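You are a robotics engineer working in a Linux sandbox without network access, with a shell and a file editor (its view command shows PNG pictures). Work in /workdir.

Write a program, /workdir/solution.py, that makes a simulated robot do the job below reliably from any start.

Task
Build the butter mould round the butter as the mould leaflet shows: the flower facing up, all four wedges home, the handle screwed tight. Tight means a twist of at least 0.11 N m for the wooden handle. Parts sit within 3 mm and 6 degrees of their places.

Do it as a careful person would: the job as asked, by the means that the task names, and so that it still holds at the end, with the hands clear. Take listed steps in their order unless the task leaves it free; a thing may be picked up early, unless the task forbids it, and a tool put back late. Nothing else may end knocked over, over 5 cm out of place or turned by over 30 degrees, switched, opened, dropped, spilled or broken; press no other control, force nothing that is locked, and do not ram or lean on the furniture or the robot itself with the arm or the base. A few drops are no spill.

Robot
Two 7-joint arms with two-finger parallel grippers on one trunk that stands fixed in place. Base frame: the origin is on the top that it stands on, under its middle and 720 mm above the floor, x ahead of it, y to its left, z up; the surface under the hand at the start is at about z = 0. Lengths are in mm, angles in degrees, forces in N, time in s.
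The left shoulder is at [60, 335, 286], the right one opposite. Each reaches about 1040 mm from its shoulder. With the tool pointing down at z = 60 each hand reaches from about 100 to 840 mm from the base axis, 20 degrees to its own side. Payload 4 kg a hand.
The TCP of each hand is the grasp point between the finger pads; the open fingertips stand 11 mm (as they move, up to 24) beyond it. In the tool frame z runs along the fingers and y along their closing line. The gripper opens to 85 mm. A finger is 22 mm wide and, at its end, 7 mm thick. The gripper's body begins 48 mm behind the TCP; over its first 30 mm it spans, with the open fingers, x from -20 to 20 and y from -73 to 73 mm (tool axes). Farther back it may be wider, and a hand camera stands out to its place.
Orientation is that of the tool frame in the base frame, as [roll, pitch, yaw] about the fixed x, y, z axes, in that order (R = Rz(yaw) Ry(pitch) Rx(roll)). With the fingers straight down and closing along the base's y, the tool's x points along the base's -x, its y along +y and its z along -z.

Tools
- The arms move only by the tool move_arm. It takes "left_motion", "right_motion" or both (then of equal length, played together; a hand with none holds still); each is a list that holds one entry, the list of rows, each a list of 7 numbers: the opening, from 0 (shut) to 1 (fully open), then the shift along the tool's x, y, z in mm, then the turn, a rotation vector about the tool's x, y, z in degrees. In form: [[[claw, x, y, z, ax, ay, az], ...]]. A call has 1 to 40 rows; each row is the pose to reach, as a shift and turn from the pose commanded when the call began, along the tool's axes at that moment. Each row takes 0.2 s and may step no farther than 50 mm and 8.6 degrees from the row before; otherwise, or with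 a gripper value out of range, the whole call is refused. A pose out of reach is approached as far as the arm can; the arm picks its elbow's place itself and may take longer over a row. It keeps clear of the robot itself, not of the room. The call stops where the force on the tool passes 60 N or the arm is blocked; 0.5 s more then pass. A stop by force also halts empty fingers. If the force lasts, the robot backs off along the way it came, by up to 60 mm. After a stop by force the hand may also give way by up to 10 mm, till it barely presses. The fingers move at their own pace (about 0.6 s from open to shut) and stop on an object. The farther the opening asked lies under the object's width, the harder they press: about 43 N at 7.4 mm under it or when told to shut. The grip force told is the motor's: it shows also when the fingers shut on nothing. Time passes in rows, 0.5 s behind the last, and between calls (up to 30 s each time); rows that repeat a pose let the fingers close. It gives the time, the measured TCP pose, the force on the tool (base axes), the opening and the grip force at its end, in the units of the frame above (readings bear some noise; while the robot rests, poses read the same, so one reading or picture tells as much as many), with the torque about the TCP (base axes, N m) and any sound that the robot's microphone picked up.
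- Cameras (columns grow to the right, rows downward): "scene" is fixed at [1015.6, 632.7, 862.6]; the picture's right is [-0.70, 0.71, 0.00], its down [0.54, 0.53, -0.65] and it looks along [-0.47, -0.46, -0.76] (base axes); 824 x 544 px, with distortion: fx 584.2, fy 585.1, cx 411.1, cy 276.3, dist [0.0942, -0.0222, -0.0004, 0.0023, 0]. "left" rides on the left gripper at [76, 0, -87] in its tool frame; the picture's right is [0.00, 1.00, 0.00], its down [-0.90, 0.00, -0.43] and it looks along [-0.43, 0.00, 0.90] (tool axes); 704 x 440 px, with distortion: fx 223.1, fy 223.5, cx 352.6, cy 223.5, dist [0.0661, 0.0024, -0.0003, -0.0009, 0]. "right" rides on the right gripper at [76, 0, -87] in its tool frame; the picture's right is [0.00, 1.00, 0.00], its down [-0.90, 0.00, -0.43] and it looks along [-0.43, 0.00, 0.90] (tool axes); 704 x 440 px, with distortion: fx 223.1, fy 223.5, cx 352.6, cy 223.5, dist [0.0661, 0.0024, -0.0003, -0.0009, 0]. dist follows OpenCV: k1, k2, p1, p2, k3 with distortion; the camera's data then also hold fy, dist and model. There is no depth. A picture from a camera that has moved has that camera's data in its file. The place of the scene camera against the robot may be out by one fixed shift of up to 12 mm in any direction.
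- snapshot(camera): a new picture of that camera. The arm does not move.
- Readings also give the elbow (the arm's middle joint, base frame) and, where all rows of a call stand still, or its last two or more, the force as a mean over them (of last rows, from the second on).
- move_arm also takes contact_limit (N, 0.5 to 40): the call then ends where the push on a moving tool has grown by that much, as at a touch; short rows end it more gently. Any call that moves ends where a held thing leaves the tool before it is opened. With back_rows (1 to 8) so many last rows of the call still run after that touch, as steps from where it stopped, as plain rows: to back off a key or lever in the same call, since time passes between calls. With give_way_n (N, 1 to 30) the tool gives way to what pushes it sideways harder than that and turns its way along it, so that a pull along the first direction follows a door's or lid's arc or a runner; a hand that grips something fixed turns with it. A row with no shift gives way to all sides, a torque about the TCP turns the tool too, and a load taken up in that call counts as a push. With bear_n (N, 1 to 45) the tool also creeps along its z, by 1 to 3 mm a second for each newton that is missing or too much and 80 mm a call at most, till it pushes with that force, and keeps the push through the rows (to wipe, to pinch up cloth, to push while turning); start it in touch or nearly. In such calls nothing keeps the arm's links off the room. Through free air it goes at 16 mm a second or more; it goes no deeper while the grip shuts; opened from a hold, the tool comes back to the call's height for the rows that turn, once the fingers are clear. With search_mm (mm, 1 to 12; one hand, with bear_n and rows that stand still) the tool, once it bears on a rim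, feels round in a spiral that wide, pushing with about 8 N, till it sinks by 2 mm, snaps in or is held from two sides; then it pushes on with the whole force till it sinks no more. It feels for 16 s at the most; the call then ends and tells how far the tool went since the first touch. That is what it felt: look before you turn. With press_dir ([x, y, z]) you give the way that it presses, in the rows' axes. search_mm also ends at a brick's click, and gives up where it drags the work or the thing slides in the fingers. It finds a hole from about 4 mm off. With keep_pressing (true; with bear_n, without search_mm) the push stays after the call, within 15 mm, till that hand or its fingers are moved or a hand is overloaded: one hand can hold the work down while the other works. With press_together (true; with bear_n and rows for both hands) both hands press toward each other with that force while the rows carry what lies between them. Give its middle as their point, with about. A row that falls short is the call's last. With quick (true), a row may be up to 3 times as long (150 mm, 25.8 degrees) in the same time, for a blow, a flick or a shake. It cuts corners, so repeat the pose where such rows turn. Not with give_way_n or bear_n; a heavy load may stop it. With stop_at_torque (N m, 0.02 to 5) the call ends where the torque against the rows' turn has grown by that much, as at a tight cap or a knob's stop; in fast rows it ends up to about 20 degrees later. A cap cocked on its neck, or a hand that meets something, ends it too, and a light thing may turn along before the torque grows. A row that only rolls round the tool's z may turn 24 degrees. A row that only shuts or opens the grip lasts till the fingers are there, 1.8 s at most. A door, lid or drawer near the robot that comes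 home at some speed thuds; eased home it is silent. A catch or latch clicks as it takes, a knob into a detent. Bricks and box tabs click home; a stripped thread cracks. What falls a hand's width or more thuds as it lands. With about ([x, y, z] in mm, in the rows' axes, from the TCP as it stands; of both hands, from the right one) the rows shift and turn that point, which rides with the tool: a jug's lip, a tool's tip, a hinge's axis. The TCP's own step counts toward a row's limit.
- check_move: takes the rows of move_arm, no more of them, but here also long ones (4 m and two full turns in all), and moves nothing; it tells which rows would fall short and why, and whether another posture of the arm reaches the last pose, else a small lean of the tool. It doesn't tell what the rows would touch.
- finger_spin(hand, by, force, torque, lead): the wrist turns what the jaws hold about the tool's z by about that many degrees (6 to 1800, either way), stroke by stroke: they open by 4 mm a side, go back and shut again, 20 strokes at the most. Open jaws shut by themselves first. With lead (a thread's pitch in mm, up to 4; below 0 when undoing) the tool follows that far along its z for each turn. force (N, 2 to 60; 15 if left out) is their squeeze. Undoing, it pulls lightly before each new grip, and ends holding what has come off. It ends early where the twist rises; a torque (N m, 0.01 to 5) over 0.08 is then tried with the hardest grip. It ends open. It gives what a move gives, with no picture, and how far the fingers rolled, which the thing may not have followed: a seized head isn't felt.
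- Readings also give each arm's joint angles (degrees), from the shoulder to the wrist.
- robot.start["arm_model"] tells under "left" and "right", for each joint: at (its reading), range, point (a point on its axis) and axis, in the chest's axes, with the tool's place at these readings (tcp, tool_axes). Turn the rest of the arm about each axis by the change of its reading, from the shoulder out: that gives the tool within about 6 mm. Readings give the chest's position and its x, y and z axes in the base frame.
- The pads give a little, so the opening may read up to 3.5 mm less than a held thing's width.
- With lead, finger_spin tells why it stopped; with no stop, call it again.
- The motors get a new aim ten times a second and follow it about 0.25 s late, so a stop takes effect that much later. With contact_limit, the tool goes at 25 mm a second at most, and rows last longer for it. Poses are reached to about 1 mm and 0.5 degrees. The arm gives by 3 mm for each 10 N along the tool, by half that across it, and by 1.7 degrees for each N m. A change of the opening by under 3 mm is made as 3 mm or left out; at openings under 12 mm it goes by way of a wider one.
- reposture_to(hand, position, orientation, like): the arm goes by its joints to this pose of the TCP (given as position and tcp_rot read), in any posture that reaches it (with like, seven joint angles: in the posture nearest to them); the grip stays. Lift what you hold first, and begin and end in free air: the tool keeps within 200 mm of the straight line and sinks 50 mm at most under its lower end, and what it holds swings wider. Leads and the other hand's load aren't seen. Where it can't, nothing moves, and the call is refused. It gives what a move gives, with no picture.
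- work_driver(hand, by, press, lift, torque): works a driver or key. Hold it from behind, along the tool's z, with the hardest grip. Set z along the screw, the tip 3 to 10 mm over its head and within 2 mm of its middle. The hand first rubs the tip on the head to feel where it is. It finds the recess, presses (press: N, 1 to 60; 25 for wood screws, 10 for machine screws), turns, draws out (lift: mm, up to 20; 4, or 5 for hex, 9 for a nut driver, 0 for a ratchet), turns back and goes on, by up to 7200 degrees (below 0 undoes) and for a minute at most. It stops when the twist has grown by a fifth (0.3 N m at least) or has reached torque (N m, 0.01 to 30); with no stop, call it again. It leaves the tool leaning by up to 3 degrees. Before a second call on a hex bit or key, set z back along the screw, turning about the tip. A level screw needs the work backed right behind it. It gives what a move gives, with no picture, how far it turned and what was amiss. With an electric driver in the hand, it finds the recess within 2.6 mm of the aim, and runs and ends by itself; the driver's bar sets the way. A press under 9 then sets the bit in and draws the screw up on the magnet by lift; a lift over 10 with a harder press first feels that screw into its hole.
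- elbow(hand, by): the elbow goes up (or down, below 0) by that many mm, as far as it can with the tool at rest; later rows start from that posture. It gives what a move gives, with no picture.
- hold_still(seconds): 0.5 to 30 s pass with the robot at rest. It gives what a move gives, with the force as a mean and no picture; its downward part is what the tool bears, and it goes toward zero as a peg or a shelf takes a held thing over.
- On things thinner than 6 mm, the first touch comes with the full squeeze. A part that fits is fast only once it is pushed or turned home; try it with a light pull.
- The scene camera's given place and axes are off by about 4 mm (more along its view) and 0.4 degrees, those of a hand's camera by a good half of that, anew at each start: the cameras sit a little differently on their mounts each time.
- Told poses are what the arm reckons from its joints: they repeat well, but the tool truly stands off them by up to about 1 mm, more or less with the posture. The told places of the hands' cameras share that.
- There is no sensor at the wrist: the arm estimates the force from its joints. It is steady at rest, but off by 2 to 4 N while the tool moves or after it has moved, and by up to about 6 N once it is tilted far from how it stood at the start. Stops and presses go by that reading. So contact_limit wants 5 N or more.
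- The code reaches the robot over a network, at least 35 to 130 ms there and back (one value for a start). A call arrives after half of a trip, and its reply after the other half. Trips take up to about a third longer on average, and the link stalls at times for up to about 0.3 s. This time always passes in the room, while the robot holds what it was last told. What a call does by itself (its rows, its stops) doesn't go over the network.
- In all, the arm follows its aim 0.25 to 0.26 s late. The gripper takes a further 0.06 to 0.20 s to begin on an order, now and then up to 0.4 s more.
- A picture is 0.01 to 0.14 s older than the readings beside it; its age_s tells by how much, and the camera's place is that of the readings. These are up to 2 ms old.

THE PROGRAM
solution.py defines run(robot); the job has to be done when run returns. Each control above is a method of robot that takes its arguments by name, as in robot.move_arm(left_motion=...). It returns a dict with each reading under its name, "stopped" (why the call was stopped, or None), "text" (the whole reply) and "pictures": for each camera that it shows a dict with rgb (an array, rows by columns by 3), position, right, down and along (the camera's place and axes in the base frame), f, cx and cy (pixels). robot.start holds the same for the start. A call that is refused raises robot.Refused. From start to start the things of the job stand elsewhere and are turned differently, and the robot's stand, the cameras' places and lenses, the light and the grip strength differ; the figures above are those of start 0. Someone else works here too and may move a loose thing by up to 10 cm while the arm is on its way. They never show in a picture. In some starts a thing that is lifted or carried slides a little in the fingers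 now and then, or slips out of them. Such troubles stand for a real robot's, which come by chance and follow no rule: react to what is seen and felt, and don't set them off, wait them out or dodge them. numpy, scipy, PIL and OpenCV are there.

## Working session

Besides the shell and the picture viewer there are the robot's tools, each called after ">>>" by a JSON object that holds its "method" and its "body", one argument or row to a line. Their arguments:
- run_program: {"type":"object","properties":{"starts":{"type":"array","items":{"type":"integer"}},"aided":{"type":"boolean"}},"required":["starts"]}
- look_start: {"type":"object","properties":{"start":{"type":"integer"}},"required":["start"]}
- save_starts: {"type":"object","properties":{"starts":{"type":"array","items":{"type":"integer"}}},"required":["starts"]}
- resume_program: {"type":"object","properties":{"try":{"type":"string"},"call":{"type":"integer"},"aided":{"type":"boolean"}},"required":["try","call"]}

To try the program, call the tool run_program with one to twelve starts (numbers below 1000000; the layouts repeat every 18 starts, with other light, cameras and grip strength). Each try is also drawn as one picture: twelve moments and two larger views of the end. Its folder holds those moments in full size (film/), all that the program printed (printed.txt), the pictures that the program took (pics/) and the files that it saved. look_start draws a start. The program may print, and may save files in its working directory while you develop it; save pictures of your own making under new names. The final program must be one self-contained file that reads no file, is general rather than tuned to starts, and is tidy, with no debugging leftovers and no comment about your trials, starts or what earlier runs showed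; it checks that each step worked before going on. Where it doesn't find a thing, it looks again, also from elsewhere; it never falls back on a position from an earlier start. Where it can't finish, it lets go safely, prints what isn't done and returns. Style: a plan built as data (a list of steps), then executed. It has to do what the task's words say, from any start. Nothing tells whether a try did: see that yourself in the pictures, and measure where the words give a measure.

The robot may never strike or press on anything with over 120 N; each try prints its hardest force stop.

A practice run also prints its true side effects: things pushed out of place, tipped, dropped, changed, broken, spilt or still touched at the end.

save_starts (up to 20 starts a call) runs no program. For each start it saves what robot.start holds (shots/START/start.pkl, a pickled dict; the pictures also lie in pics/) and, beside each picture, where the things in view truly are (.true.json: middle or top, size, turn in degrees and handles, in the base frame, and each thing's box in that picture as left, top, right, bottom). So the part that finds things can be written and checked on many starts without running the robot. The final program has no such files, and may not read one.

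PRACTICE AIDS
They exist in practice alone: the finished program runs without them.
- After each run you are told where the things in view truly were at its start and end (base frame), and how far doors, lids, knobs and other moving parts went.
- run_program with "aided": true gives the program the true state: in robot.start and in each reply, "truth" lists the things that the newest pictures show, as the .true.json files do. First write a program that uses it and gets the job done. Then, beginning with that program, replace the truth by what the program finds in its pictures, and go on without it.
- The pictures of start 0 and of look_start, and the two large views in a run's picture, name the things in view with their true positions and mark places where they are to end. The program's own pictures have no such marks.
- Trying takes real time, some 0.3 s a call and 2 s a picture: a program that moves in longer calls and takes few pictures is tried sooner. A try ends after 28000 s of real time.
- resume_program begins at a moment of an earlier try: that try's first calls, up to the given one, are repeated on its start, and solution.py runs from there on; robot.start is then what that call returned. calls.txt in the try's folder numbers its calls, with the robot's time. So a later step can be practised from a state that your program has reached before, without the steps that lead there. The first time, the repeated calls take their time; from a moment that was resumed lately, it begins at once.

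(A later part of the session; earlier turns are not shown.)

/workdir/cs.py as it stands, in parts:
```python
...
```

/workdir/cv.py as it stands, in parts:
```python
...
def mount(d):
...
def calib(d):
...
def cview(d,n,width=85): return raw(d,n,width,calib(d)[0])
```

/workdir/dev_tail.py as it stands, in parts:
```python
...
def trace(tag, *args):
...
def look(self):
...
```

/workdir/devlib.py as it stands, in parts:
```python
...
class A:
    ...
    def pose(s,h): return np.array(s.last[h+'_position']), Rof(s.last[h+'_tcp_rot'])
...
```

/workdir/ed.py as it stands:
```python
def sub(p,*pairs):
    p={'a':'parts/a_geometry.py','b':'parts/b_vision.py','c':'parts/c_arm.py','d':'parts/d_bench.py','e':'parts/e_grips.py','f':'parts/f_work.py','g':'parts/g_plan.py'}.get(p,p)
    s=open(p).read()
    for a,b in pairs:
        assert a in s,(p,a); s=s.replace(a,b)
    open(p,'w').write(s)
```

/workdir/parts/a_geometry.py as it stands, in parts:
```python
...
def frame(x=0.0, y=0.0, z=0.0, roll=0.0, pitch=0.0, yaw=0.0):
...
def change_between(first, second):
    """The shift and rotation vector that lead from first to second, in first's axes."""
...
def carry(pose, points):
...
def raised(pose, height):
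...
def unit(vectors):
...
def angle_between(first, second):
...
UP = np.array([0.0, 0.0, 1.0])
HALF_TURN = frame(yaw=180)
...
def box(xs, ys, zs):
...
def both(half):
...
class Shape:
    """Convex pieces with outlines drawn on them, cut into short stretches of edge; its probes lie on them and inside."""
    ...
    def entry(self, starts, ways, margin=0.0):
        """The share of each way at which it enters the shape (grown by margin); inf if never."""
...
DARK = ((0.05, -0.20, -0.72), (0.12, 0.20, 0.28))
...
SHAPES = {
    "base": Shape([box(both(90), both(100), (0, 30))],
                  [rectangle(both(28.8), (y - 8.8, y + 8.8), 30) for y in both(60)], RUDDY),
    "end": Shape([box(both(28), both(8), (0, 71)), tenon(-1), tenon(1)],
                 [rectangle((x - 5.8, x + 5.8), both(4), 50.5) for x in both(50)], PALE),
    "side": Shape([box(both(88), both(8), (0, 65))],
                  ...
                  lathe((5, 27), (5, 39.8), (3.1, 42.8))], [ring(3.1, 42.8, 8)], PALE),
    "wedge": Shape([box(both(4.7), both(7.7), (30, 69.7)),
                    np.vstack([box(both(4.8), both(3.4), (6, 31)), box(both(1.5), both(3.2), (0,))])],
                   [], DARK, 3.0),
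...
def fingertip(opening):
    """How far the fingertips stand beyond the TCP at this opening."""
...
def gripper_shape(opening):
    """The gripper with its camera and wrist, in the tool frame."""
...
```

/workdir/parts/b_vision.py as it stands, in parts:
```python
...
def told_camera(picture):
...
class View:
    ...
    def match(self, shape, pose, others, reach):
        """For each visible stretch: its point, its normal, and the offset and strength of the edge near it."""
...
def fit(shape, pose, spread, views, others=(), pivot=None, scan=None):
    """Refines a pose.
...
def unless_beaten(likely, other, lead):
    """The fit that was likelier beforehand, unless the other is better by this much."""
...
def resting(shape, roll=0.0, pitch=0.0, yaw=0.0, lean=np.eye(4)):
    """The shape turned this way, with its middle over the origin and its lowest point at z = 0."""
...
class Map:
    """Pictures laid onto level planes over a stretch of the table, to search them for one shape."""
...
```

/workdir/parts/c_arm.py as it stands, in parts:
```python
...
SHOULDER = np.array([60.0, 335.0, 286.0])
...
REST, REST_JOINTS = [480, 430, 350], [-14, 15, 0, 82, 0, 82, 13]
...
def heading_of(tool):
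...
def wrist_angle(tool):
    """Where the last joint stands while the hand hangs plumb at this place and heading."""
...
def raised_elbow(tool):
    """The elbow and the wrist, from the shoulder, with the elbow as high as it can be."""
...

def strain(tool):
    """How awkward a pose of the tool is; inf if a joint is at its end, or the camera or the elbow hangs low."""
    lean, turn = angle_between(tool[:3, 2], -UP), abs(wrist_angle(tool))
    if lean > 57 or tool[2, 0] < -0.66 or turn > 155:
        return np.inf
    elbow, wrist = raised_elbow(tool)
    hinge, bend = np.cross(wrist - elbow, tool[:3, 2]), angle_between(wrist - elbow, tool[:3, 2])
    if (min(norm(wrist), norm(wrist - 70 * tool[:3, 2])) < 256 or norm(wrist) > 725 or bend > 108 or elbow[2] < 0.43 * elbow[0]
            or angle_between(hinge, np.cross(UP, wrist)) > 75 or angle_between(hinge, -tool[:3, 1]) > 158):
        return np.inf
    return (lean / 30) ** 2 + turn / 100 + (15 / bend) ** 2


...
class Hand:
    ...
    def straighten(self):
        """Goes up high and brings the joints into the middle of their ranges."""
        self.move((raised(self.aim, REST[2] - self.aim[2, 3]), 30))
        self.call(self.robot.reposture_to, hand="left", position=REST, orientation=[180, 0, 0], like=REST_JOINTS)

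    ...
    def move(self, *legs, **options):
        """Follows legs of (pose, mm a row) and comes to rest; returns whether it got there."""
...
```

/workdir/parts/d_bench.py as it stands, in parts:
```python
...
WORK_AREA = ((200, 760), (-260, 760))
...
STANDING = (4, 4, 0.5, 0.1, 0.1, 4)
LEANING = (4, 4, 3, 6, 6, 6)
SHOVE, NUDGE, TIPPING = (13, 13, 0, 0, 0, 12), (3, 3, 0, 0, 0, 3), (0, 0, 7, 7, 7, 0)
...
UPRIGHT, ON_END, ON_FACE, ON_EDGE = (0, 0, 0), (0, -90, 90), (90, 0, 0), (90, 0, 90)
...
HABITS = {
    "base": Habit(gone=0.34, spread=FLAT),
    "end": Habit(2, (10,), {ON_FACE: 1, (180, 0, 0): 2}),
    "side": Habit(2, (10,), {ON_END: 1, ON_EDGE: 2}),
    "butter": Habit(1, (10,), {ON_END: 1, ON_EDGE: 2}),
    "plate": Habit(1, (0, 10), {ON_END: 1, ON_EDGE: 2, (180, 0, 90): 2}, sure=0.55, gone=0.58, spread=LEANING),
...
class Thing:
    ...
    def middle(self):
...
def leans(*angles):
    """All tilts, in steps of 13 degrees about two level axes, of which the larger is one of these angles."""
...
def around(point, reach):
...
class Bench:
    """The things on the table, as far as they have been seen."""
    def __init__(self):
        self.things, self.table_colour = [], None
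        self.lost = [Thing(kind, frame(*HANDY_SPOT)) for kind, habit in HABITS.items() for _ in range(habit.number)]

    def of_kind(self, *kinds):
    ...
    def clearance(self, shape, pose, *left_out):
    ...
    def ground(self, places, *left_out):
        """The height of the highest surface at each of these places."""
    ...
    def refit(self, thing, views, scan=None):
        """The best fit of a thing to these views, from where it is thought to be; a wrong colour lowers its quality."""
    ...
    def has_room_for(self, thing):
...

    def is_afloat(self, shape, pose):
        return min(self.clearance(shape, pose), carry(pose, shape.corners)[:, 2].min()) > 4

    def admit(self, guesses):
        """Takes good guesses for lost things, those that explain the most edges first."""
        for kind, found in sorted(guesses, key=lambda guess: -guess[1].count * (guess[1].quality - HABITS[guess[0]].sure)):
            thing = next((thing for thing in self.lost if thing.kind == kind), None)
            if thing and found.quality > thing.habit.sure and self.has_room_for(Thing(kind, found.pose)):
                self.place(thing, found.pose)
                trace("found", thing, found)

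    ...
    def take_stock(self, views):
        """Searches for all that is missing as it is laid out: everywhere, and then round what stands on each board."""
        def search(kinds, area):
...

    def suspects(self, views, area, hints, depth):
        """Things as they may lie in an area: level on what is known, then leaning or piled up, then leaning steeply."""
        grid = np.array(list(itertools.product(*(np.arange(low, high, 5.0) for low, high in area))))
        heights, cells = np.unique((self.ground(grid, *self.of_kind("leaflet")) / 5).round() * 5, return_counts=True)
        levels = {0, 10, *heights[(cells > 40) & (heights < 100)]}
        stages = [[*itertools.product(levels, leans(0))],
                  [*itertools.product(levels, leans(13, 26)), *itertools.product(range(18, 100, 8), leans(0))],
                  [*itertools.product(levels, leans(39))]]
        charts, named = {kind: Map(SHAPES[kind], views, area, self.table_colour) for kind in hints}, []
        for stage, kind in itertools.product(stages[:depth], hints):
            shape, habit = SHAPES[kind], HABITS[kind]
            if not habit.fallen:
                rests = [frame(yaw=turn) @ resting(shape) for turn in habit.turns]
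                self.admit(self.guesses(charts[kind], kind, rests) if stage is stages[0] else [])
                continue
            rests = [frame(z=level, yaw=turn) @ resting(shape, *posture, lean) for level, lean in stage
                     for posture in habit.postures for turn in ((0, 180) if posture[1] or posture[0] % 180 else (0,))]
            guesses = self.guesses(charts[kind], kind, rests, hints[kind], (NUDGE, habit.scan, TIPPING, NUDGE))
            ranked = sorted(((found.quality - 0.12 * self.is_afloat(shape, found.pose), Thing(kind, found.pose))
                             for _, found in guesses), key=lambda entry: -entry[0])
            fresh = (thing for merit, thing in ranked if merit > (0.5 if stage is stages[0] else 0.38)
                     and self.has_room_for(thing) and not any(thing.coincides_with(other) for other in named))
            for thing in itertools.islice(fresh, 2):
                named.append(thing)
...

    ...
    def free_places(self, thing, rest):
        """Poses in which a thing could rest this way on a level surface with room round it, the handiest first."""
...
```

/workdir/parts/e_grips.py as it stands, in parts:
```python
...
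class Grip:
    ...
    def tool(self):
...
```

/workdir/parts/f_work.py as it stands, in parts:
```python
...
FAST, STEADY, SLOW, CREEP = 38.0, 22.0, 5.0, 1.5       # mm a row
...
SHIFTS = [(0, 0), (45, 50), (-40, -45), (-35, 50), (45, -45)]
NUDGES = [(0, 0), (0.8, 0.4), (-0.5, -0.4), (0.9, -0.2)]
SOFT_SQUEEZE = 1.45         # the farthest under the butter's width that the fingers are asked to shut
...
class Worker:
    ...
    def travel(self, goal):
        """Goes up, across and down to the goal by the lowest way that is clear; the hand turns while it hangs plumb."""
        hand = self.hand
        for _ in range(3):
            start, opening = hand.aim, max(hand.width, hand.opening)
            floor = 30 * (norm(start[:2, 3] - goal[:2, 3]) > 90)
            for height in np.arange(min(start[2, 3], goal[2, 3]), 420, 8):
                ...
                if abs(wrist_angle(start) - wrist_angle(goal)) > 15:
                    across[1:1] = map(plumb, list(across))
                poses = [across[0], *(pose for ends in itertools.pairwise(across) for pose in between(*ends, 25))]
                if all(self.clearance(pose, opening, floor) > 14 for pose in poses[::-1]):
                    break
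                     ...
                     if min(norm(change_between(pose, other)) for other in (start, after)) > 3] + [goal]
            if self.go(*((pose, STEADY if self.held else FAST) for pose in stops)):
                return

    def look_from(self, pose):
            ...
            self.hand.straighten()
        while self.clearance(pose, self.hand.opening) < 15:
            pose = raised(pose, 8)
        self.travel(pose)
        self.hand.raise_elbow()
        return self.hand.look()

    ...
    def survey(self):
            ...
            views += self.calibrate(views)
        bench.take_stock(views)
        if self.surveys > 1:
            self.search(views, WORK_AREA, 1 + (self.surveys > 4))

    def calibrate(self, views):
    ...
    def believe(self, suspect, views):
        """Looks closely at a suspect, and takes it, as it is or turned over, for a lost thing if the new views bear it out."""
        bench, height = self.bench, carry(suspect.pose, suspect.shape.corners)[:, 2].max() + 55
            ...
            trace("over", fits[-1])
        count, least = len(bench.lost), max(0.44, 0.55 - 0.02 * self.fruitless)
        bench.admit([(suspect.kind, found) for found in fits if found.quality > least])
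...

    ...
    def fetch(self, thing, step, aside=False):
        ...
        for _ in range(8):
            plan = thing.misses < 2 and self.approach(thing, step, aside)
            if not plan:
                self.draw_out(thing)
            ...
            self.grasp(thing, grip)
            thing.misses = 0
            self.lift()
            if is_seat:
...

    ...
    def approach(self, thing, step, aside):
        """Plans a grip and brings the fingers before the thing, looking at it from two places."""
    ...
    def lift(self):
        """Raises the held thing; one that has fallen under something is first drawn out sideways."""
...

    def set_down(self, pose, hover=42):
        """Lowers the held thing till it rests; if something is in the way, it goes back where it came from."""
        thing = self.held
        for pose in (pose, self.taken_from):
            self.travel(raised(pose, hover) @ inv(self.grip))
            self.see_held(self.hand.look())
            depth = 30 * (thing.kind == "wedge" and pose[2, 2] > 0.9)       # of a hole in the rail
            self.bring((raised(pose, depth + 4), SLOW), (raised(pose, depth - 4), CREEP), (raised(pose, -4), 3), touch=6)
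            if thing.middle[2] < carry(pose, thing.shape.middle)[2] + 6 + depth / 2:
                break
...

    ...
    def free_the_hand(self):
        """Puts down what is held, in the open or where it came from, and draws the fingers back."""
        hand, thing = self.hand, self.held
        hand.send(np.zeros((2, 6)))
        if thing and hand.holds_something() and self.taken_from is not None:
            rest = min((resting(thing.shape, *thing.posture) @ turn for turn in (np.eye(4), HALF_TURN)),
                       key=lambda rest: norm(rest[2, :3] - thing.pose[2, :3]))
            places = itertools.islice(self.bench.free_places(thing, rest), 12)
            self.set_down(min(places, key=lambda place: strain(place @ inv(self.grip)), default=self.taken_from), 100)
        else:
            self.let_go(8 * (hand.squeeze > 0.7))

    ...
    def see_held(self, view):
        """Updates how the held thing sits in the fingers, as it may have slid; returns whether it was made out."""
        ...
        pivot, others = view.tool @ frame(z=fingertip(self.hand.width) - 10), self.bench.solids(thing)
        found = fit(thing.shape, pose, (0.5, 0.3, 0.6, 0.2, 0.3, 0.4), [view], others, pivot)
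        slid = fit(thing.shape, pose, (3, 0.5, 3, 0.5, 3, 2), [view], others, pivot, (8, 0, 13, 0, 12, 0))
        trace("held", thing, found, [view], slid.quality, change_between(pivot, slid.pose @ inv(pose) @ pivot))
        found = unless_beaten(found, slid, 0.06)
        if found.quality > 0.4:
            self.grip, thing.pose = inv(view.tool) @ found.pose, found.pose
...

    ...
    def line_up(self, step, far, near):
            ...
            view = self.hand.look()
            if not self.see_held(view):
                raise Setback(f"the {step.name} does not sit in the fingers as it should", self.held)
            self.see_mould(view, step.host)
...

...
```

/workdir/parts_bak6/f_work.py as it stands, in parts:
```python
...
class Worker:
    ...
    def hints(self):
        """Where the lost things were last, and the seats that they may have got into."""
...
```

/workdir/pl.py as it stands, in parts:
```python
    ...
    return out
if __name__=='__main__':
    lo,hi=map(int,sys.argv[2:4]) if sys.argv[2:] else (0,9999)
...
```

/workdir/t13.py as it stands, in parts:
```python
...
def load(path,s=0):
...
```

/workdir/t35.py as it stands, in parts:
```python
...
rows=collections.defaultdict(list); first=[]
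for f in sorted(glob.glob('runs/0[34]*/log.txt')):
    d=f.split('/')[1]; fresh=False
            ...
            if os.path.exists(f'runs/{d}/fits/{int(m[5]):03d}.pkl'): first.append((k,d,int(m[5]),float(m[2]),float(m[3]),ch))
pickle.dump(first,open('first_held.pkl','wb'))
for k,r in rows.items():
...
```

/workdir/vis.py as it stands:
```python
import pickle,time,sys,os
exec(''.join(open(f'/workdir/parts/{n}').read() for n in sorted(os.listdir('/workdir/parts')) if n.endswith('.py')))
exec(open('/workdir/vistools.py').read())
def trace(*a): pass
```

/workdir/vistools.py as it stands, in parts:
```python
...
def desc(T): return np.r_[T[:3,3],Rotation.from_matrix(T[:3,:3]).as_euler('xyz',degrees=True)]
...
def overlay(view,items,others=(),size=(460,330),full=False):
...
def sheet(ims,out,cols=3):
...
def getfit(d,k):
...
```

```bash
cd /workdir && cat > t36.py <<'E'
from vis import *
import glob,re
first=[r for r in pickle.load(open('first_held.pkl','rb')) if r[0]=='wedge']
H=[getfit(d,n) for _,d,n,*_ in first[::3]]
for f in H: f['pivot']=f['V'][0].tool@frame(z=fingertip(16)-10)
F={'up':[],'lying':[],'seat':[]}
for fn in sorted(glob.glob('runs/0[34]*/log.txt')):
    d=fn.split('/')[1]
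    for l in open(fn):
        m=re.match(r'  (inspect|suspect|confirm): wedge\[.*?q=([\d.]+).*fit#(\d+)',l)
        if m and float(m[2])>.5 and os.path.exists(f'runs/{d}/fits/{int(m[3]):03d}.pkl'):
            p=pickle.load(open(f'runs/{d}/fits/{int(m[3]):03d}.pkl','rb'))['pose']
            F['seat' if m[1]=='confirm' else 'up' if p[2,2]>.9 else 'lying'].append((d,int(m[3])))
F={k:[getfit(*a) for a in v[::max(1,len(v)//14)]] for k,v in F.items()}
for f in H+sum(F.values(),[]):
    f['solids']=[s for s in f['solids'] if norm(s[1][:3,3]-f['pose'][:3,3])<160]
def bevelled(xs,ys,zs,c):
    ins=lambda a:(a[0]+c,a[1]-c)
    return np.vstack([box(xs,ins(ys),ins(zs)),box(ins(xs),ys,ins(zs)),box(ins(xs),ins(ys),zs)])
def sharp(hx,hy,z0,z1,bx,by,zt,tx):
    return Shape([box(both(hx),both(hy),(z0,z1)),np.vstack([box(both(bx),both(by),(zt,z0+1)),box(both(tx),both(by-.2),(0,))])],[],DARK,3.0)
def round_(hx,hy,z0,z1,bx,by,zt,tx,c):
    return Shape([bevelled(both(hx),both(hy),(z0,z1),c),np.vstack([box(both(bx),both(by),(zt,z0+2)),box(both(tx),both(by-.2),(0,))])],[],DARK,3.0)
def held(S,free=False):
    R=[fit(S,f['prior'],*(((3,0.5,3,0.5,3,2),f['V'],(),f['pivot'],(8,0,13,0,12,0)) if free else ((0.5,0.3,0.6,0.2,0.3,0.4),f['V'],(),f['pivot']))) for f in H]
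    return np.array([[r.quality,*change_between(f['pivot'],r.pose@inv(f['prior'])@f['pivot'])] for r,f in zip(R,H)])
def loose(S,k):
    R=[fit(S,f['pose'],LEANING if k=='lying' else STANDING,f['V'],f['solids']) for f in F[k]]
    return np.mean([r.quality for r in R]),np.mean([r.count for r in R])
def report(S):
    a,b=held(S),held(S,True)
    print(' tight',a.mean(0)[[0,1,3,5]],'free',np.median(b,0)[[0,1,3,5]],'sd',b.std(0)[[1,3,5]],'won',(b[:,0]>a[:,0]+.06).mean().round(2),{k:np.round(loose(S,k),2).tolist() for k in F},flush=True)
if __name__=='__main__':
    print(len(H),{k:len(v) for k,v in F.items()})
    make,p={'s':(sharp,[4.7,7.7,30,69.7,4.8,3.4,6,1.5]),'r':(round_,[4.9,7.9,30,70,4.8,3.4,6,1.5,1.2])}[sys.argv[1]]; p=np.array(p); report(make(*p))
    def score(p):
        S=make(*p); a=held(S); return a[:,0].mean()-.1*(a.mean(0)[[1,3]]**2).sum()+.35*sum(loose(S,k)[0] for k in ('up','lying'))
    best=score(p); t=time.time()
    for step in (.4,.25,.25,.15):
        for i in range(len(p)):
            for s in (-1,1):
                moved=False
                while time.time()-t<480:
                    q=p.copy(); q[i]+=s*step*(2 if i in (2,3,6) else 1); v=score(q)
                    if v<=best+.001: break
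                    p,best,moved=q,v,True
                if moved: break
    print(sys.argv[1],p,round(time.time()-t)); report(make(*p))
E
export OMP_NUM_THREADS=1 OPENBLAS_NUM_THREADS=1; python3 t36.py s > s.txt 2>&1 & python3 t36.py r > r.txt 2>&1; wait; cat s.txt r.txt
```

```text
49 {'up': 15, 'lying': 17, 'seat': 15}
 tight [ 0.7  -0.14 -0.   -0.03] free [ 0.77 -0.93  0.4  -0.32] sd [0.96 1.27 1.24] won 0.55 {'up': [0.69, 72.67], 'lying': [0.69, 149.18], 'seat': [0.58, 46.4]}
s [ 3.75  7.7  30.5  70.5   4.4   3.4   6.8   1.25] 75
 tight [ 0.76 -0.08 -0.01 -0.03] free [ 0.82 -0.35  0.12  0.13] sd [1.16 1.44 2.23] won 0.12 {'up': [0.71, 70.47], 'lying': [0.67, 137.59], 'seat': [0.55, 45.8]}
49 {'up': 15, 'lying': 17, 'seat': 15}
 tight [ 0.76 -0.29  0.03 -0.12] free [ 0.83 -0.73  0.95 -0.68] sd [1.66 1.85 3.76] won 0.31 {'up': [0.76, 56.4], 'lying': [0.72, 144.71], 'seat': [0.65, 32.8]}
r [ 4.75  7.9  30.   70.5   4.55  3.4   9.4   1.35  1.6 ] 80
 tight [ 0.79 -0.11 -0.1  -0.01] free [ 0.83 -0.24  0.37 -0.32] sd [1.68 2.28 3.72] won 0.14 {'up': [0.76, 57.4], 'lying': [0.71, 134.65], 'seat': [0.63, 34.27]}
```

```bash
cd /workdir && cat > t37.py <<'E'
from cv import *
d=sys.argv[1]; lo,hi=map(int,sys.argv[2:4])
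for n in sorted(int(os.path.basename(f).split("_")[0]) for f in glob.glob(f"runs/{d}/pics/*left.json")):
    if lo<=n<=hi:
        t=told_camera(json.load(open(f'runs/{d}/pics/{n:03d}_left.json')))@inv(mount(d)); e,w=raised_elbow(t)
        print(n,*t[:3,3].round().astype(int),f'h{heading_of(t):.0f} l{angle_between(t[:3,2],-UP):.0f}',*([f'w{norm(w):.0f} e{e[2]/e[0]:.2f}'] if e[2]/e[0]<.6 else []),end=' | ')
E
python3 t37.py 049_start212 175 450; echo; echo; python3 t37.py 049_start210 60 480; sed -n 1,3p runs/049_start212/printed.txt | cut -c1-100
```

```text
176 582 7 186 h-0 l0 | 180 636 -86 173 h-0 l1 w737 e0.34 | 182 581 -103 171 h-90 l0 | 185 659 -61 87 h-90 l0 w726 e0.35 | 187 616 -86 88 h-0 l0 w705 e0.54 | 191 647 -106 91 h75 l1 w738 e0.20 | 201 712 -78 93 h-30 l8 w737 e0.19 | 206 707 -76 92 h-30 l7 w737 e0.18 | 210 705 -71 90 h-30 l6 w737 e0.18 | 214 704 -71 94 h-30 l6 w737 e0.19 | 219 701 -69 94 h-30 l6 w737 e0.19 | 223 700 -69 96 h-30 l5 w737 e0.19 | 227 699 -67 95 h-30 l5 w737 e0.19 | 241 705 -80 126 h-30 l8 w737 e0.24 | 246 700 -76 124 h-30 l7 w737 e0.24 | 250 697 -75 124 h-30 l6 w737 e0.24 | 254 694 -73 123 h-30 l6 w737 e0.24 | 258 692 -71 122 h-30 l5 w737 e0.24 | 263 690 -70 122 h-30 l5 w737 e0.24 | 267 688 -67 121 h-30 l4 w737 e0.24 | 281 701 -73 138 h-30 l7 w737 e0.26 | 286 698 -70 137 h-30 l7 w737 e0.26 | 290 696 -68 137 h-30 l6 w737 e0.26 | 294 693 -67 136 h-30 l6 w737 e0.26 | 298 690 -66 135 h-30 l5 w737 e0.26 | 302 689 -64 134 h-30 l5 w737 e0.26 | 307 685 -62 134 h-30 l4 w737 e0.26 | 322 702 -74 136 h-30 l8 w737 e0.26 | 326 699 -71 135 h-30 l7 w737 e0.26 | 330 696 -70 135 h-30 l6 w737 e0.26 | 334 693 -68 134 h-30 l6 w737 e0.26 | 339 691 -68 133 h-30 l5 w737 e0.26 | 343 689 -66 133 h-30 l5 w737 e0.26 | 347 686 -64 132 h-30 l4 w737 e0.26 | 352 682 -63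 131 h-30 l3 w737 e0.25 | 357 547 431 228 h90 l0 | 359 554 219 230 h90 l0 | 361 555 19 219 h90 l0 | 363 555 -10 200 h0 l0 | 365 604 251 220 h0 l0 | 367 624 530 220 h0 l0 | 369 444 610 230 h0 l0 | 378 694 7 167 h83 l0 w737 e0.30 | 381 647 8 170 h-0 l0 | 385 671 -37 169 h-0 l1 w737 e0.32 | 389 654 -69 168 h-50 l1 w737 e0.32 | 400 688 -20 154 h1 l2 w737 e0.29 | 403 662 17 170 h0 l0 | 407 682 -18 169 h0 l1 w737 e0.31 | 411 668 -51 167 h-43 l1 w737 e0.32 | 416 680 -59 89 h-85 l1 w738 e0.18 | 419 639 -88 70 h-0 l0 w726 e0.34 | 423 656 -99 76 h45 l1 w738 e0.17 | 426 638 -28 75 h-96 l0 w691 e0.56 | 428 675 -9 56 h-96 l8 w692 e0.48 | 435 603 -6 82 h-129 l8 | 442 547 -130 126 h51 l0 | 445 585 -28 100 h51 l36 w680 e0.48 | 

60 456 224 136 h0 l0 | 63 398 20 150 h-96 l0 | 65 427 -39 126 h-96 l0 | 72 501 140 122 h-0 l0 | 75 500 139 97 h-0 l0 | 81 456 105 135 h-0 l0 | 83 576 619 82 h59 l0 | 85 575 684 57 h59 l0 | 93 500 200 146 h-90 l0 | 101 539 280 170 h90 l0 | 103 489 280 171 h-0 l0 | 105 549 180 170 h0 l0 | 108 488 170 170 h-90 l0 | 111 514 225 102 h-90 l0 | 113 472 199 126 h0 l0 | 115 514 176 102 h90 l0 | 119 463 255 128 h-91 l0 | 121 497 200 87 h-91 l0 | 128 500 198 147 h-90 l0 | 130 501 200 123 h-90 l0 | 136 466 245 134 h-90 l0 | 138 465 430 113 h-0 l0 | 140 519 465 87 h-0 l0 | 153 501 199 152 h-90 l0 | 155 499 199 128 h-90 l0 | 161 465 245 133 h-90 l0 | 163 517 7 145 h-96 l0 | 165 546 -51 120 h-96 l0 | 177 510 69 170 h90 l0 | 180 460 68 170 h-0 l0 | 182 521 -32 209 h0 l0 | 184 460 -42 210 h-90 l0 | 187 499 14 82 h-90 l0 | 189 456 -11 81 h-0 l0 | 191 498 -36 82 h90 l0 | 195 446 44 126 h-92 l0 | 198 478 -61 100 h-92 l36 w713 e0.54 | 211 490 446 140 h106 l54 | 220 480 -11 75 h-91 l37 | 227 447 45 126 h-92 l0 | 231 478 -62 101 h-92 l36 w714 e0.52 | 239 487 69 170 h90 l0 | 241 437 68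 171 h0 l0 | 244 497 -31 170 h0 l0 | 246 437 -42 170 h-90 l0 | 249 501 51 140 h-90 l0 | 251 458 26 140 h-0 l0 | 253 501 1 139 h90 l0 | 256 450 81 163 h-92 l0 | 261 485 97 138 h-92 l36 | 269 492 426 153 h12 l34 | 276 440 471 225 h-78 l0 | 280 465 518 175 h-78 l54 | 291 663 230 84 h79 l36 w644 e0.56 | 298 685 155 134 h79 l0 | 300 661 216 110 h79 l0 | 308 414 196 115 h-90 l0 | 311 376 670 160 h46 l12 | 316 540 242 170 h90 l0 | 318 489 242 170 h0 l0 | 320 550 142 170 h0 l0 | 323 489 132 170 h-90 l0 | 325 509 262 158 h-90 l0 | 327 467 237 158 h-0 l0 | 329 509 212 158 h90 l0 | 333 519 110 110 h-90 l0 | 335 476 85 110 h0 l0 | 337 519 61 102 h90 l0 | 340 507 199 126 h-90 l0 | 342 464 175 126 h-0 l0 | 345 507 150 109 h90 l0 | 348 551 208 143 h-90 l0 | 350 509 183 143 h0 l0 | 352 553 159 144 h90 l0 | 356 481 328 98 h-90 l0 | 358 439 302 122 h0 l0 | 360 481 279 98 h90 l0 | 363 483 329 95 h-90 l0 | 365 441 305 127 h0 l0 | 367 484 280 95 h90 l0 | 371 644 358 231 h-90 l0 | 373 602 334 232 h0 l0 | 375 645 309 231 h90 l0 | 378 645 338 230 h-90 l0 | 380 602 314 230 h0 l0 | 382 644 289 230 h90 l0 | 384 525 631 231 h90 l0 | 386 546 430 231 h90 l0 | 388 555 221 230 h90 l0 | 390 555 21 219 h90 l0 | 392 556 -10 200 h0 l0 | 394 606 250 220 h0 l0 | 397 626 530 220 h0 l0 | 399 446 610 231 h0 l0 | 401 450 209 149 h-71 l0 | 403 502 169 124 h-71 l0 | 416 486 425 75 h12 l0 | 421 440 197 169 h6 l0 | 423 479 236 143 h6 l9 | 429 480 236 122 h8 l0 | 431 481 236 98 h8 l0 | 436 441 196 135 h8 l0 | 438 458 135 107 h-82 l0 | 442 508 31 83 h-82 l38 w684 e0.58 | 453 496 656 109 h128 l52 | 460 465 609 140 h38 l0 | 462 486 670 115 h38 l0 | 469 498 118 123 h9 l0 | 471 498 118 102 h9 l0 | 476 458 76 136 h8 l0 | 478 440 536 230 h90 l0 | 480 460 336 230 h90 l0 | Setback: the side has slipped.
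Setback: the arm was stopped in row 2 (left hand): the arm was blocked (upper arm on something outsi
Setback: the arm was stopped in row 4 (left hand): the arm was blocked (upper arm on something outsi
```

View /workdir/runs/049_start210/film.png

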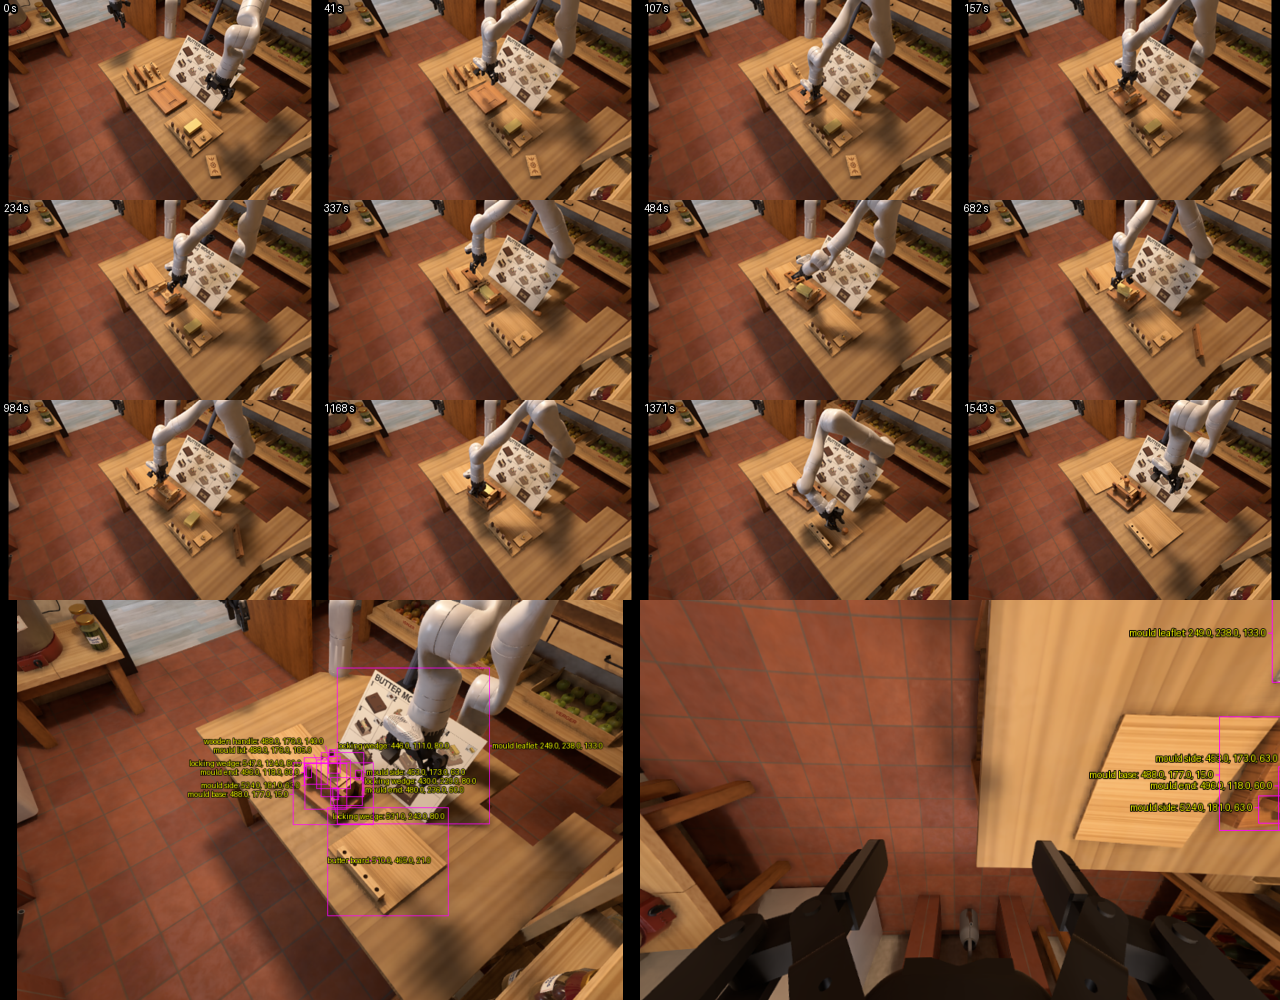

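```bash
cd /workdir && python3 cs.py 049_start210 -c3 -s440x275 189 211 220 227 251 261 300 308 318
```

```text
(no output)
```

View /workdir/v/h.png

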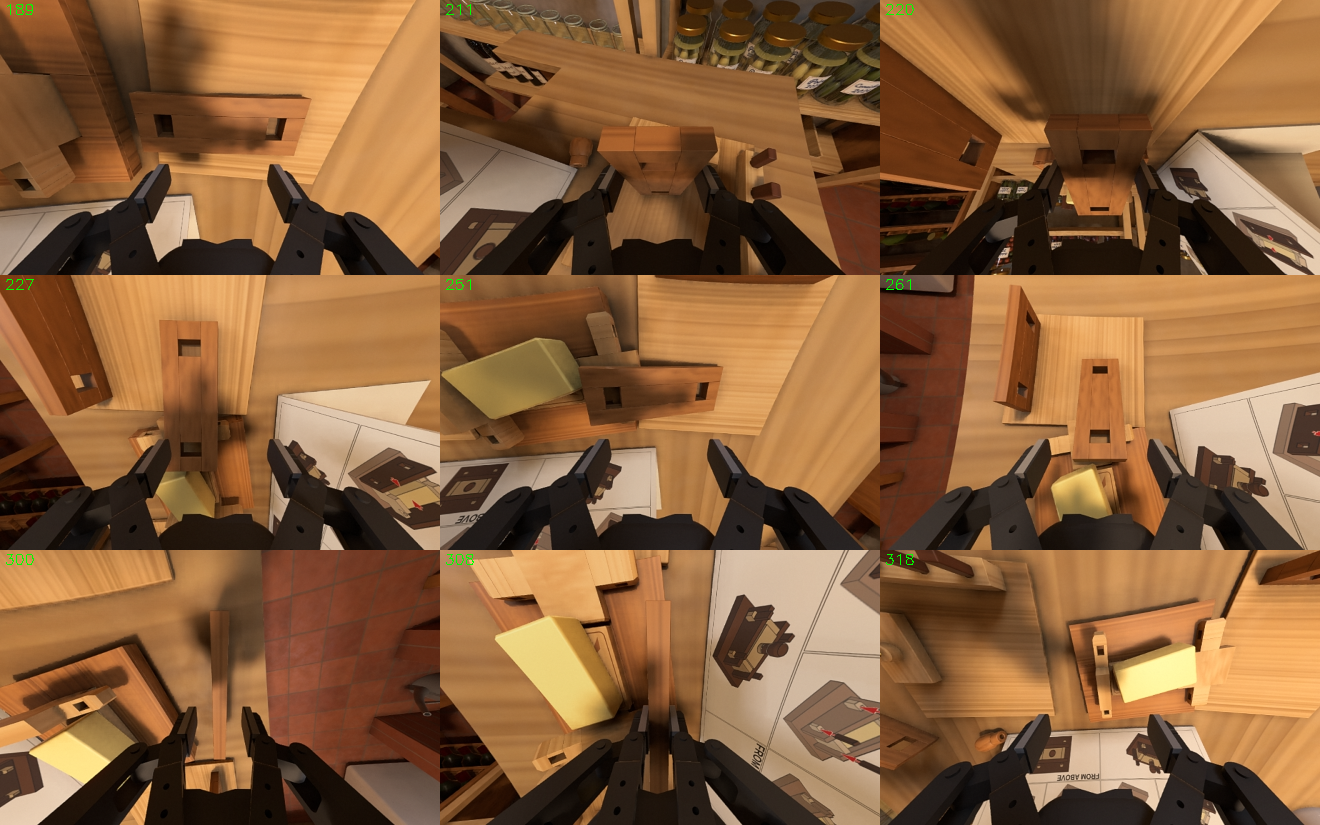

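```bash
cd /workdir && cat > t38.py <<'E'
from cv import *
d='049_start210'; S=SHAPES['side']; err,colour,f=calib(d); b=Bench(); b.table_colour=colour
V=[cview(d,n,73) for n in (195,198)]
r=max((b.refit(Thing('side',frame(478,y,10,yaw=88)@resting(S,*ON_EDGE)@frame(yaw=0)),V,SHOVE) for y in (-30,-10,10)),key=lambda r:r.quality) if 0 else None
best=max((b.refit(Thing('side',frame(479,y,10,yaw=yaw)@resting(S,*ON_EDGE)),V,SHOVE) for y in (-25,-10,5) for yaw in (0,90)),key=lambda r:r.quality)
print(best.quality,desc(best.pose),carry(best.pose,S.middle))
t=V[1].tool; ims=[]
# the grasp lies along the tool's z
for back in np.arange(30,120):
    tool=t@frame(z=back)
    if carry(tool,gripper_shape(65).corners)[:,2].min()<11.5: break
g=inv(tool)@best.pose; print('tool',desc(tool))
for n in (211,220):
    v=cview(d,n,65); pose=v.tool@g; pivot=v.tool@frame(z=fingertip(65)-10); R=[]
    for a in range(-96,97,24):
        p=pivot@frame(pitch=a)@inv(pivot)@pose
        s=fit(S,p,(3,0.5,3,0.5,3,2),[v],(),pivot,(8,0,13,0,12,0)); R.append((s.quality,s)); print(n,a,round(s.quality,2),s.count,change_between(pivot,s.pose@inv(pose)@pivot).round(0))
    s=max(R,key=lambda e:e[0])[1]; print('  long axis',s.pose[:3,0],'planned',pose[:3,0])
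    ims+=[overlay(v,[(S,s.pose)],(),(600,380),True)]
sheet(ims,'v/h.png',2)
E
python3 t38.py
```

```text
0.8334717677970435 [447.68 -10.44  18.11  90.01  -0.13  88.35] [480.17 -11.37  18.1 ]
tool [ 479.84  -11.29   31.94 -179.57   36.13  -91.27]
211 -96 0.12 81 [  -7.    0.    2.    1. -106.    2.]
211 -72 0.03 86 [ -2.   0.  -1.   0. -74.   0.]
211 -48 0.08 96 [ -3.   0.  -2.  -0. -52.  -1.]
211 -24 0.11 180 [ -7.  -0.  12.   0. -14.   0.]
211 0 0.38 153 [-5.  0.  3. -0.  0. -0.]
211 24 0.63 153 [ 0. -0.  7.  0. 24. -1.]
211 48 0.23 124 [ 3.  0. -2. -0. 50. -1.]
211 72 0.19 88 [-2.  0. -7.  2. 63. -1.]
211 96 0.11 80 [ -5.  -0. -10.   2. 101.  -1.]
  long axis [-0.11  0.39 -0.91] planned [-0. -0. -1.]
220 -96 0.26 81 [   2.   -0.    3.    0. -110.    0.]
220 -72 0.12 87 [  1.   1.  -3.  -0. -75.  -1.]
220 -48 0.17 97 [ -0.   0. -12.   0. -38.   0.]
220 -24 0.26 131 [  3.   0.  -6.  -0. -24.  -0.]
220 0 0.39 178 [-10.   0.   6.   0. -14.  -0.]
220 24 0.34 79 [-7.  0. -4.  0. 19. -0.]
220 48 0.26 127 [ 4.  0. -1.  0. 50. -1.]
220 72 0.29 88 [-1. -0. -1.  0. 66. -0.]
220 96 0.19 76 [-9. -0. -7.  0. 91. -0.]
  long axis [0.02 0.97 0.26] planned [0.03 1.   0.02]
```

```bash
cd /workdir && cp -r parts parts_049 && python3 - <<'E'
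from ed import sub
sub('a',("""    "wedge": Shape([box(both(4.7), both(7.7), (30, 69.7)),
                    np.vstack([box(both(4.8), both(3.4), (6, 31)), box(both(1.5), both(3.2), (0,))])],""",
"""    "wedge": Shape([box(both(4), both(7.7), (30.5, 70.2)),
                    np.vstack([box(both(4.4), both(3.4), (6.8, 31.5)), box(both(1.3), both(3.2), (0,))])],"""))
sub('c',('''def strain(tool):
    """How awkward a pose of the tool is; inf if a joint is at its end, or the camera or the elbow hangs low."""
    lean, turn = angle_between(tool[:3, 2], -UP), abs(wrist_angle(tool))
    if lean > 57 or tool[2, 0] < -0.66 or turn > 155:
        return np.inf
    elbow, wrist = raised_elbow(tool)
    hinge, bend = np.cross(wrist - elbow, tool[:3, 2]), angle_between(wrist - elbow, tool[:3, 2])
    if (min(norm(wrist), norm(wrist - 70 * tool[:3, 2])) < 256 or norm(wrist) > 725 or bend > 108 or elbow[2] < 0.43 * elbow[0]
''','''def is_too_far(tool):
    """Whether the arm would be nearly straight, or the upper arm too low to pass over the leaflet."""
    elbow, wrist = raised_elbow(tool)
    return norm(wrist) > 725 or elbow[2] < 0.43 * elbow[0]


def within_reach(tool):
    """The tool drawn toward the shoulder as far as is needed."""
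    while is_too_far(tool) and norm(way := (SHOULDER - tool[:3, 3])[:2]) > 300:
        tool = frame(*4 * unit(way)) @ tool
    return tool


def strain(tool):
    """How awkward a pose of the tool is; inf if a joint is at its end, or the camera or the elbow hangs low."""
    lean, turn = angle_between(tool[:3, 2], -UP), abs(wrist_angle(tool))
    if lean > 57 or tool[2, 0] < -0.66 or turn > 155 or is_too_far(tool):
        return np.inf
    elbow, wrist = raised_elbow(tool)
    hinge, bend = np.cross(wrist - elbow, tool[:3, 2]), angle_between(wrist - elbow, tool[:3, 2])
    if (min(norm(wrist), norm(wrist - 70 * tool[:3, 2])) < 256 or bend > 108
'''),
("self.move((raised(self.aim, REST[2] - self.aim[2, 3]), 30))","self.move((within_reach(raised(self.aim, REST[2] - self.aim[2, 3])), 30))"))
sub('d',('''        self.things, self.table_colour = [], None
''','''        self.things, self.table_colour = [], None
        self.in_vain = []       # things as they were thought to lie when the fingers tried for them
'''),
('''    def is_afloat(self, shape, pose):''','''    def is_credible(self, thing):
        """Whether a thing could lie there, and has not been tried for there too often."""
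        tries = sum(other.kind == thing.kind and norm(other.middle - thing.middle) < 25 for other in self.in_vain)
        return tries < 5 and self.has_room_for(thing)

    def is_afloat(self, shape, pose):'''),
("found.quality > thing.habit.sure and self.has_room_for(Thing(kind, found.pose))","found.quality > thing.habit.sure and self.is_credible(Thing(kind, found.pose))"),
('''    def suspects(self, views, area, hints, depth):
        """Things as they may lie in an area: level on what is known, then leaning or piled up, then leaning steeply."""
        grid = np.array(list(itertools.product(*(np.arange(low, high, 5.0) for low, high in area))))
        heights, cells = np.unique((self.ground(grid, *self.of_kind("leaflet")) / 5).round() * 5, return_counts=True)
        levels = {0, 10, *heights[(cells > 40) & (heights < 100)]}
        stages = [[*itertools.product(levels, leans(0))],
                  [*itertools.product(levels, leans(13, 26)), *itertools.product(range(18, 100, 8), leans(0))],
                  [*itertools.product(levels, leans(39))]]
        charts, named''','''    def stages(self, area):
        """Heights and tilts at which things may lie: level on what is known, then leaning or piled up, then leaning steeply."""
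        grid = np.array(list(itertools.product(*(np.arange(low, high, 5.0) for low, high in area))))
        heights, cells = np.unique((self.ground(grid, *self.of_kind("leaflet")) / 5).round() * 5, return_counts=True)
        levels = {0, 10, *heights[(cells > 40) & (heights < 100)]}
        return [[*itertools.product(levels, leans(0))],
                [*itertools.product(levels, leans(13, 26)), *itertools.product(range(18, 100, 8), leans(0))],
                [*itertools.product(levels, leans(39))]]

    def fallen_guesses(self, chart, kind, stage, hints=()):
        """The likeliest fits of a part in any posture, at the heights and tilts of one stage."""
        shape, habit = SHAPES[kind], HABITS[kind]
        rests = [frame(z=level, yaw=turn) @ resting(shape, *posture, lean) for level, lean in stage
                 for posture in habit.postures for turn in ((0, 180) if posture[1] or posture[0] % 180 else (0,))]
        return [found for _, found in self.guesses(chart, kind, rests, hints, (NUDGE, habit.scan, TIPPING, NUDGE))]

    def suspects(self, views, area, hints, depth):
        """Parts as they may lie in an area, stage by stage."""
        stages = self.stages(area)
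        charts, named'''),
('''            rests = [frame(z=level, yaw=turn) @ resting(shape, *posture, lean) for level, lean in stage
                     for posture in habit.postures for turn in ((0, 180) if posture[1] or posture[0] % 180 else (0,))]
            guesses = self.guesses(charts[kind], kind, rests, hints[kind], (NUDGE, habit.scan, TIPPING, NUDGE))
            ranked = sorted(((found.quality - 0.12 * self.is_afloat(shape, found.pose), Thing(kind, found.pose))
                             for _, found in guesses), key=lambda entry: -entry[0])
''','''            ranked = sorted(((found.quality - 0.12 * self.is_afloat(shape, found.pose), Thing(kind, found.pose))
                             for found in self.fallen_guesses(charts[kind], kind, stage, hints[kind])), key=lambda entry: -entry[0])
'''),
("and self.has_room_for(thing) and not any(","and self.is_credible(thing) and not any("))
sub('f',("NUDGES = [(0, 0), (0.8, 0.4), (-0.5, -0.4), (0.9, -0.2)]","NUDGES = [(0, 0), (0.8, 0.4), (-0.5, -0.4), (1.8, -0.2)]"),
('''        hand = self.hand
        for _ in range(3):
            start, opening = hand.aim, max(hand.width, hand.opening)
''','''        hand, thing = self.hand, self.held
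        margin = 14 + (0.3 * thing.shape.radius if thing and thing.posture != UPRIGHT else 0)      # it may swing in the fingers
        for _ in range(3):
            start, opening = hand.aim, max(hand.width, hand.opening)
'''),
('''                    across[1:1] = map(plumb, list(across))
''','''                    across[1:1] = map(plumb, list(across))
                across = list(map(within_reach, across))
'''),
("self.clearance(pose, opening, floor) > 14 for","self.clearance(pose, opening, floor) > margin for"),
("STEADY if self.held else FAST","STEADY if thing else FAST"),
('''        while self.clearance(pose, self.hand.opening) < 15:
            pose = raised(pose, 8)
        self.travel(pose)
''','''        while self.clearance(within_reach(pose), self.hand.opening) < 15:
            pose = raised(pose, 8)
        self.travel(within_reach(pose))
'''),
('''        bench.take_stock(views)
        if self.surveys > 1:
            self.search(views, WORK_AREA, 1 + (self.surveys > 4))
''','''        elif bench.things:
            self.search(views, WORK_AREA, 1 + (self.surveys > 4))
        bench.take_stock(views)
        bench.in_vain.clear()
'''),
('''        """Looks closely at a suspect, and takes it, as it is or turned over, for a lost thing if the new views bear it out."""''',
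'''        """Looks closely at a suspect, and takes it, in whatever posture fits best, for a lost thing if the views bear it out."""'''),
('''        count, least = len(bench.lost)''','''        area = around(suspect.middle, 30)
        fits += bench.fallen_guesses(Map(suspect.shape, close, area, bench.table_colour), suspect.kind, bench.stages(area)[0])
        count, least = len(bench.lost)'''),
('''            plan = thing.misses < 2 and self.approach(thing, step, aside)
''','''            self.bench.in_vain.append(Thing(thing.kind, thing.pose))
            plan = thing.misses < 2 and self.approach(thing, step, aside)
'''),
('''            thing.misses = 0
            self.lift()''','''            thing.misses, self.bench.in_vain = 0, []
            self.lift()'''),
('''    def set_down(self, pose, hover=42):
        """Lowers the held thing till it rests; if something is in the way, it goes back where it came from."""
        thing = self.held
        for pose in (pose, self.taken_from):
            self.travel(raised(pose, hover) @ inv(self.grip))
            self.see_held(self.hand.look())
''','''    def can_put(self, pose):
        """Whether the arm can give the held thing this pose, as it sits in the fingers."""
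        tool, gripper = pose @ inv(self.grip), gripper_shape(round(self.hand.width))
        room = min(self.bench.clearance(gripper, tool, self.held), carry(tool, gripper.corners)[:, 2].min())
        return room > -2 and strain(tool) < np.inf

    def place_to_rest(self):
        """A free place for the held thing, in a posture near its present one; else where it came from."""
        thing = self.held
        rests = [resting(thing.shape, *posture) @ turn for posture in thing.habit.postures for turn in (np.eye(4), HALF_TURN)]
        for rest in sorted(rests, key=lambda rest: norm(rest[2, :3] - thing.pose[2, :3])):
            if places := list(filter(self.can_put, itertools.islice(self.bench.free_places(thing, rest), 16))):
                return min(places, key=lambda place: strain(place @ inv(self.grip)))
        return self.taken_from

    def set_down(self, pose, hover=42):
        """Lowers the held thing till it rests, elsewhere if it has turned too far in the fingers or something is in the way."""
        thing = self.held
        for pose in (pose, self.taken_from):
            for _ in range(3):
                self.travel(raised(pose, hover) @ inv(self.grip))
                is_seen = self.see_held(self.hand.look())
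                if not self.can_put(pose):
                    pose = self.place_to_rest()
                if norm(change_between(raised(pose, hover), thing.pose)) < 8:
                    break
'''),
("            if thing.middle[2] < carry(pose, thing.shape.middle)[2] + 6 + depth / 2:","            if thing.middle[2] < carry(pose, thing.shape.middle)[2] + 6 + depth / 2 or not is_seen:"),
('''            rest = min((resting(thing.shape, *thing.posture) @ turn for turn in (np.eye(4), HALF_TURN)),
                       key=lambda rest: norm(rest[2, :3] - thing.pose[2, :3]))
            places = itertools.islice(self.bench.free_places(thing, rest), 12)
            self.set_down(min(places, key=lambda place: strain(place @ inv(self.grip)), default=self.taken_from), 100)
''','''            self.set_down(self.place_to_rest(), 100)
'''),
('''        found = fit(thing.shape, pose, (0.5, 0.3, 0.6, 0.2, 0.3, 0.4), [view], others, pivot)
        slid = fit(thing.shape, pose, (3, 0.5, 3, 0.5, 3, 2), [view], others, pivot, (8, 0, 13, 0, 12, 0))
        trace("held", thing, found, [view], slid.quality, change_between(pivot, slid.pose @ inv(pose) @ pivot))
        found = unless_beaten(found, slid, 0.06)
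''','''
        def slid(turn):
            turned = pivot @ frame(pitch=turn) @ inv(pivot) @ pose
            return fit(thing.shape, turned, (1.2, 0.5, 3, 0.5, 3, 2), [view], others, pivot, (8, 0, 13, 0, 12, 0))

        found = unless_beaten(fit(thing.shape, pose, (0.5, 0.3, 0.6, 0.2, 0.3, 0.4), [view], others, pivot), slid(0), 0.06)
        if found.quality < 0.55:
            found = unless_beaten(found, max(map(slid, (-66, -44, -22, 22, 44, 66)), key=lambda other: other.quality), 0.12)
        trace("held", thing, found, [view], change_between(pivot, found.pose @ inv(pose) @ pivot))
'''),
('''            if not self.see_held(view):
''','''            if not self.see_held(view) or angle_between(self.grip[:3, 2], -UP) > 16:
'''))
E
cat > t39.py <<'E'
# the blade's believed x error after two looks, for old and new settings
from t36 import *
def two(S,sx,lead=.06):
    E=[]
    for f in H:
        pose=f['prior']
        for _ in range(2):
            pose=unless_beaten(fit(S,pose,(0.5,0.3,0.6,0.2,0.3,0.4),f['V'],(),f['pivot']),fit(S,pose,(sx,0.5,3,0.5,3,2),f['V'],(),f['pivot'],(8,0,13,0,12,0)),lead).pose
        P=np.array([[0,0,6.],[0,0,30]]); d=carry(inv(f['pivot']),carry(pose,P))-carry(inv(f['pivot']),carry(f['prior'],P)); E.append([*d[:,0],d[0,2]])
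    E=np.array(E); print('mean',E.mean(0),'sd',E.std(0),'min',E.min(0),'max',E.max(0))
two(sharp(4.7,7.7,30,69.7,4.8,3.4,6,1.5),3)
for S in (SHAPES['wedge'],sharp(3.75,7.7,30.5,70.5,4.4,3.4,6.8,1.25)): two(S,3); two(S,1.2); two(S,.6); report(S)
E
python3 t39.py
```

```text
mean [-1.14 -0.98  0.76] sd [0.91 0.85 1.29] min [-3.33 -3.48 -0.93] max [0.23 0.29 5.84]
mean [-0.26 -0.28  0.06] sd [0.66 0.67 0.68] min [-2.16 -2.56 -1.38] max [0.86 0.82 2.7 ]
mean [-0.21 -0.21 -0.06] sd [0.58 0.52 0.45] min [-1.52 -1.23 -1.38] max [0.86 0.82 0.99]
mean [-0.2  -0.2  -0.08] sd [0.58 0.52 0.47] min [-1.38 -1.23 -1.38] max [0.86 0.82 0.99]
 tight [ 0.75 -0.15 -0.05 -0.01] free [ 0.79 -0.96  0.79  0.63] sd [1.6  1.91 2.42] won 0.1 {'up': [0.73, 73.27], 'lying': [0.67, 141.82], 'seat': [0.61, 46.87]}
mean [-0.17 -0.15  0.04] sd [0.65 0.61 0.66] min [-2.04 -1.94 -2.01] max [0.98 0.86 1.86]
mean [-0.14 -0.12  0.01] sd [0.6  0.56 0.62] min [-1.63 -1.54 -1.82] max [0.86 0.79 1.46]
mean [-0.13 -0.1  -0.02] sd [0.59 0.54 0.6 ] min [-1.53 -1.54 -1.79] max [0.86 0.79 1.07]
 tight [ 0.76 -0.08 -0.01 -0.03] free [ 0.82 -0.35  0.12  0.13] sd [1.16 1.44 2.23] won 0.12 {'up': [0.71, 70.47], 'lying': [0.67, 137.59], 'seat': [0.55, 45.8]}
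```

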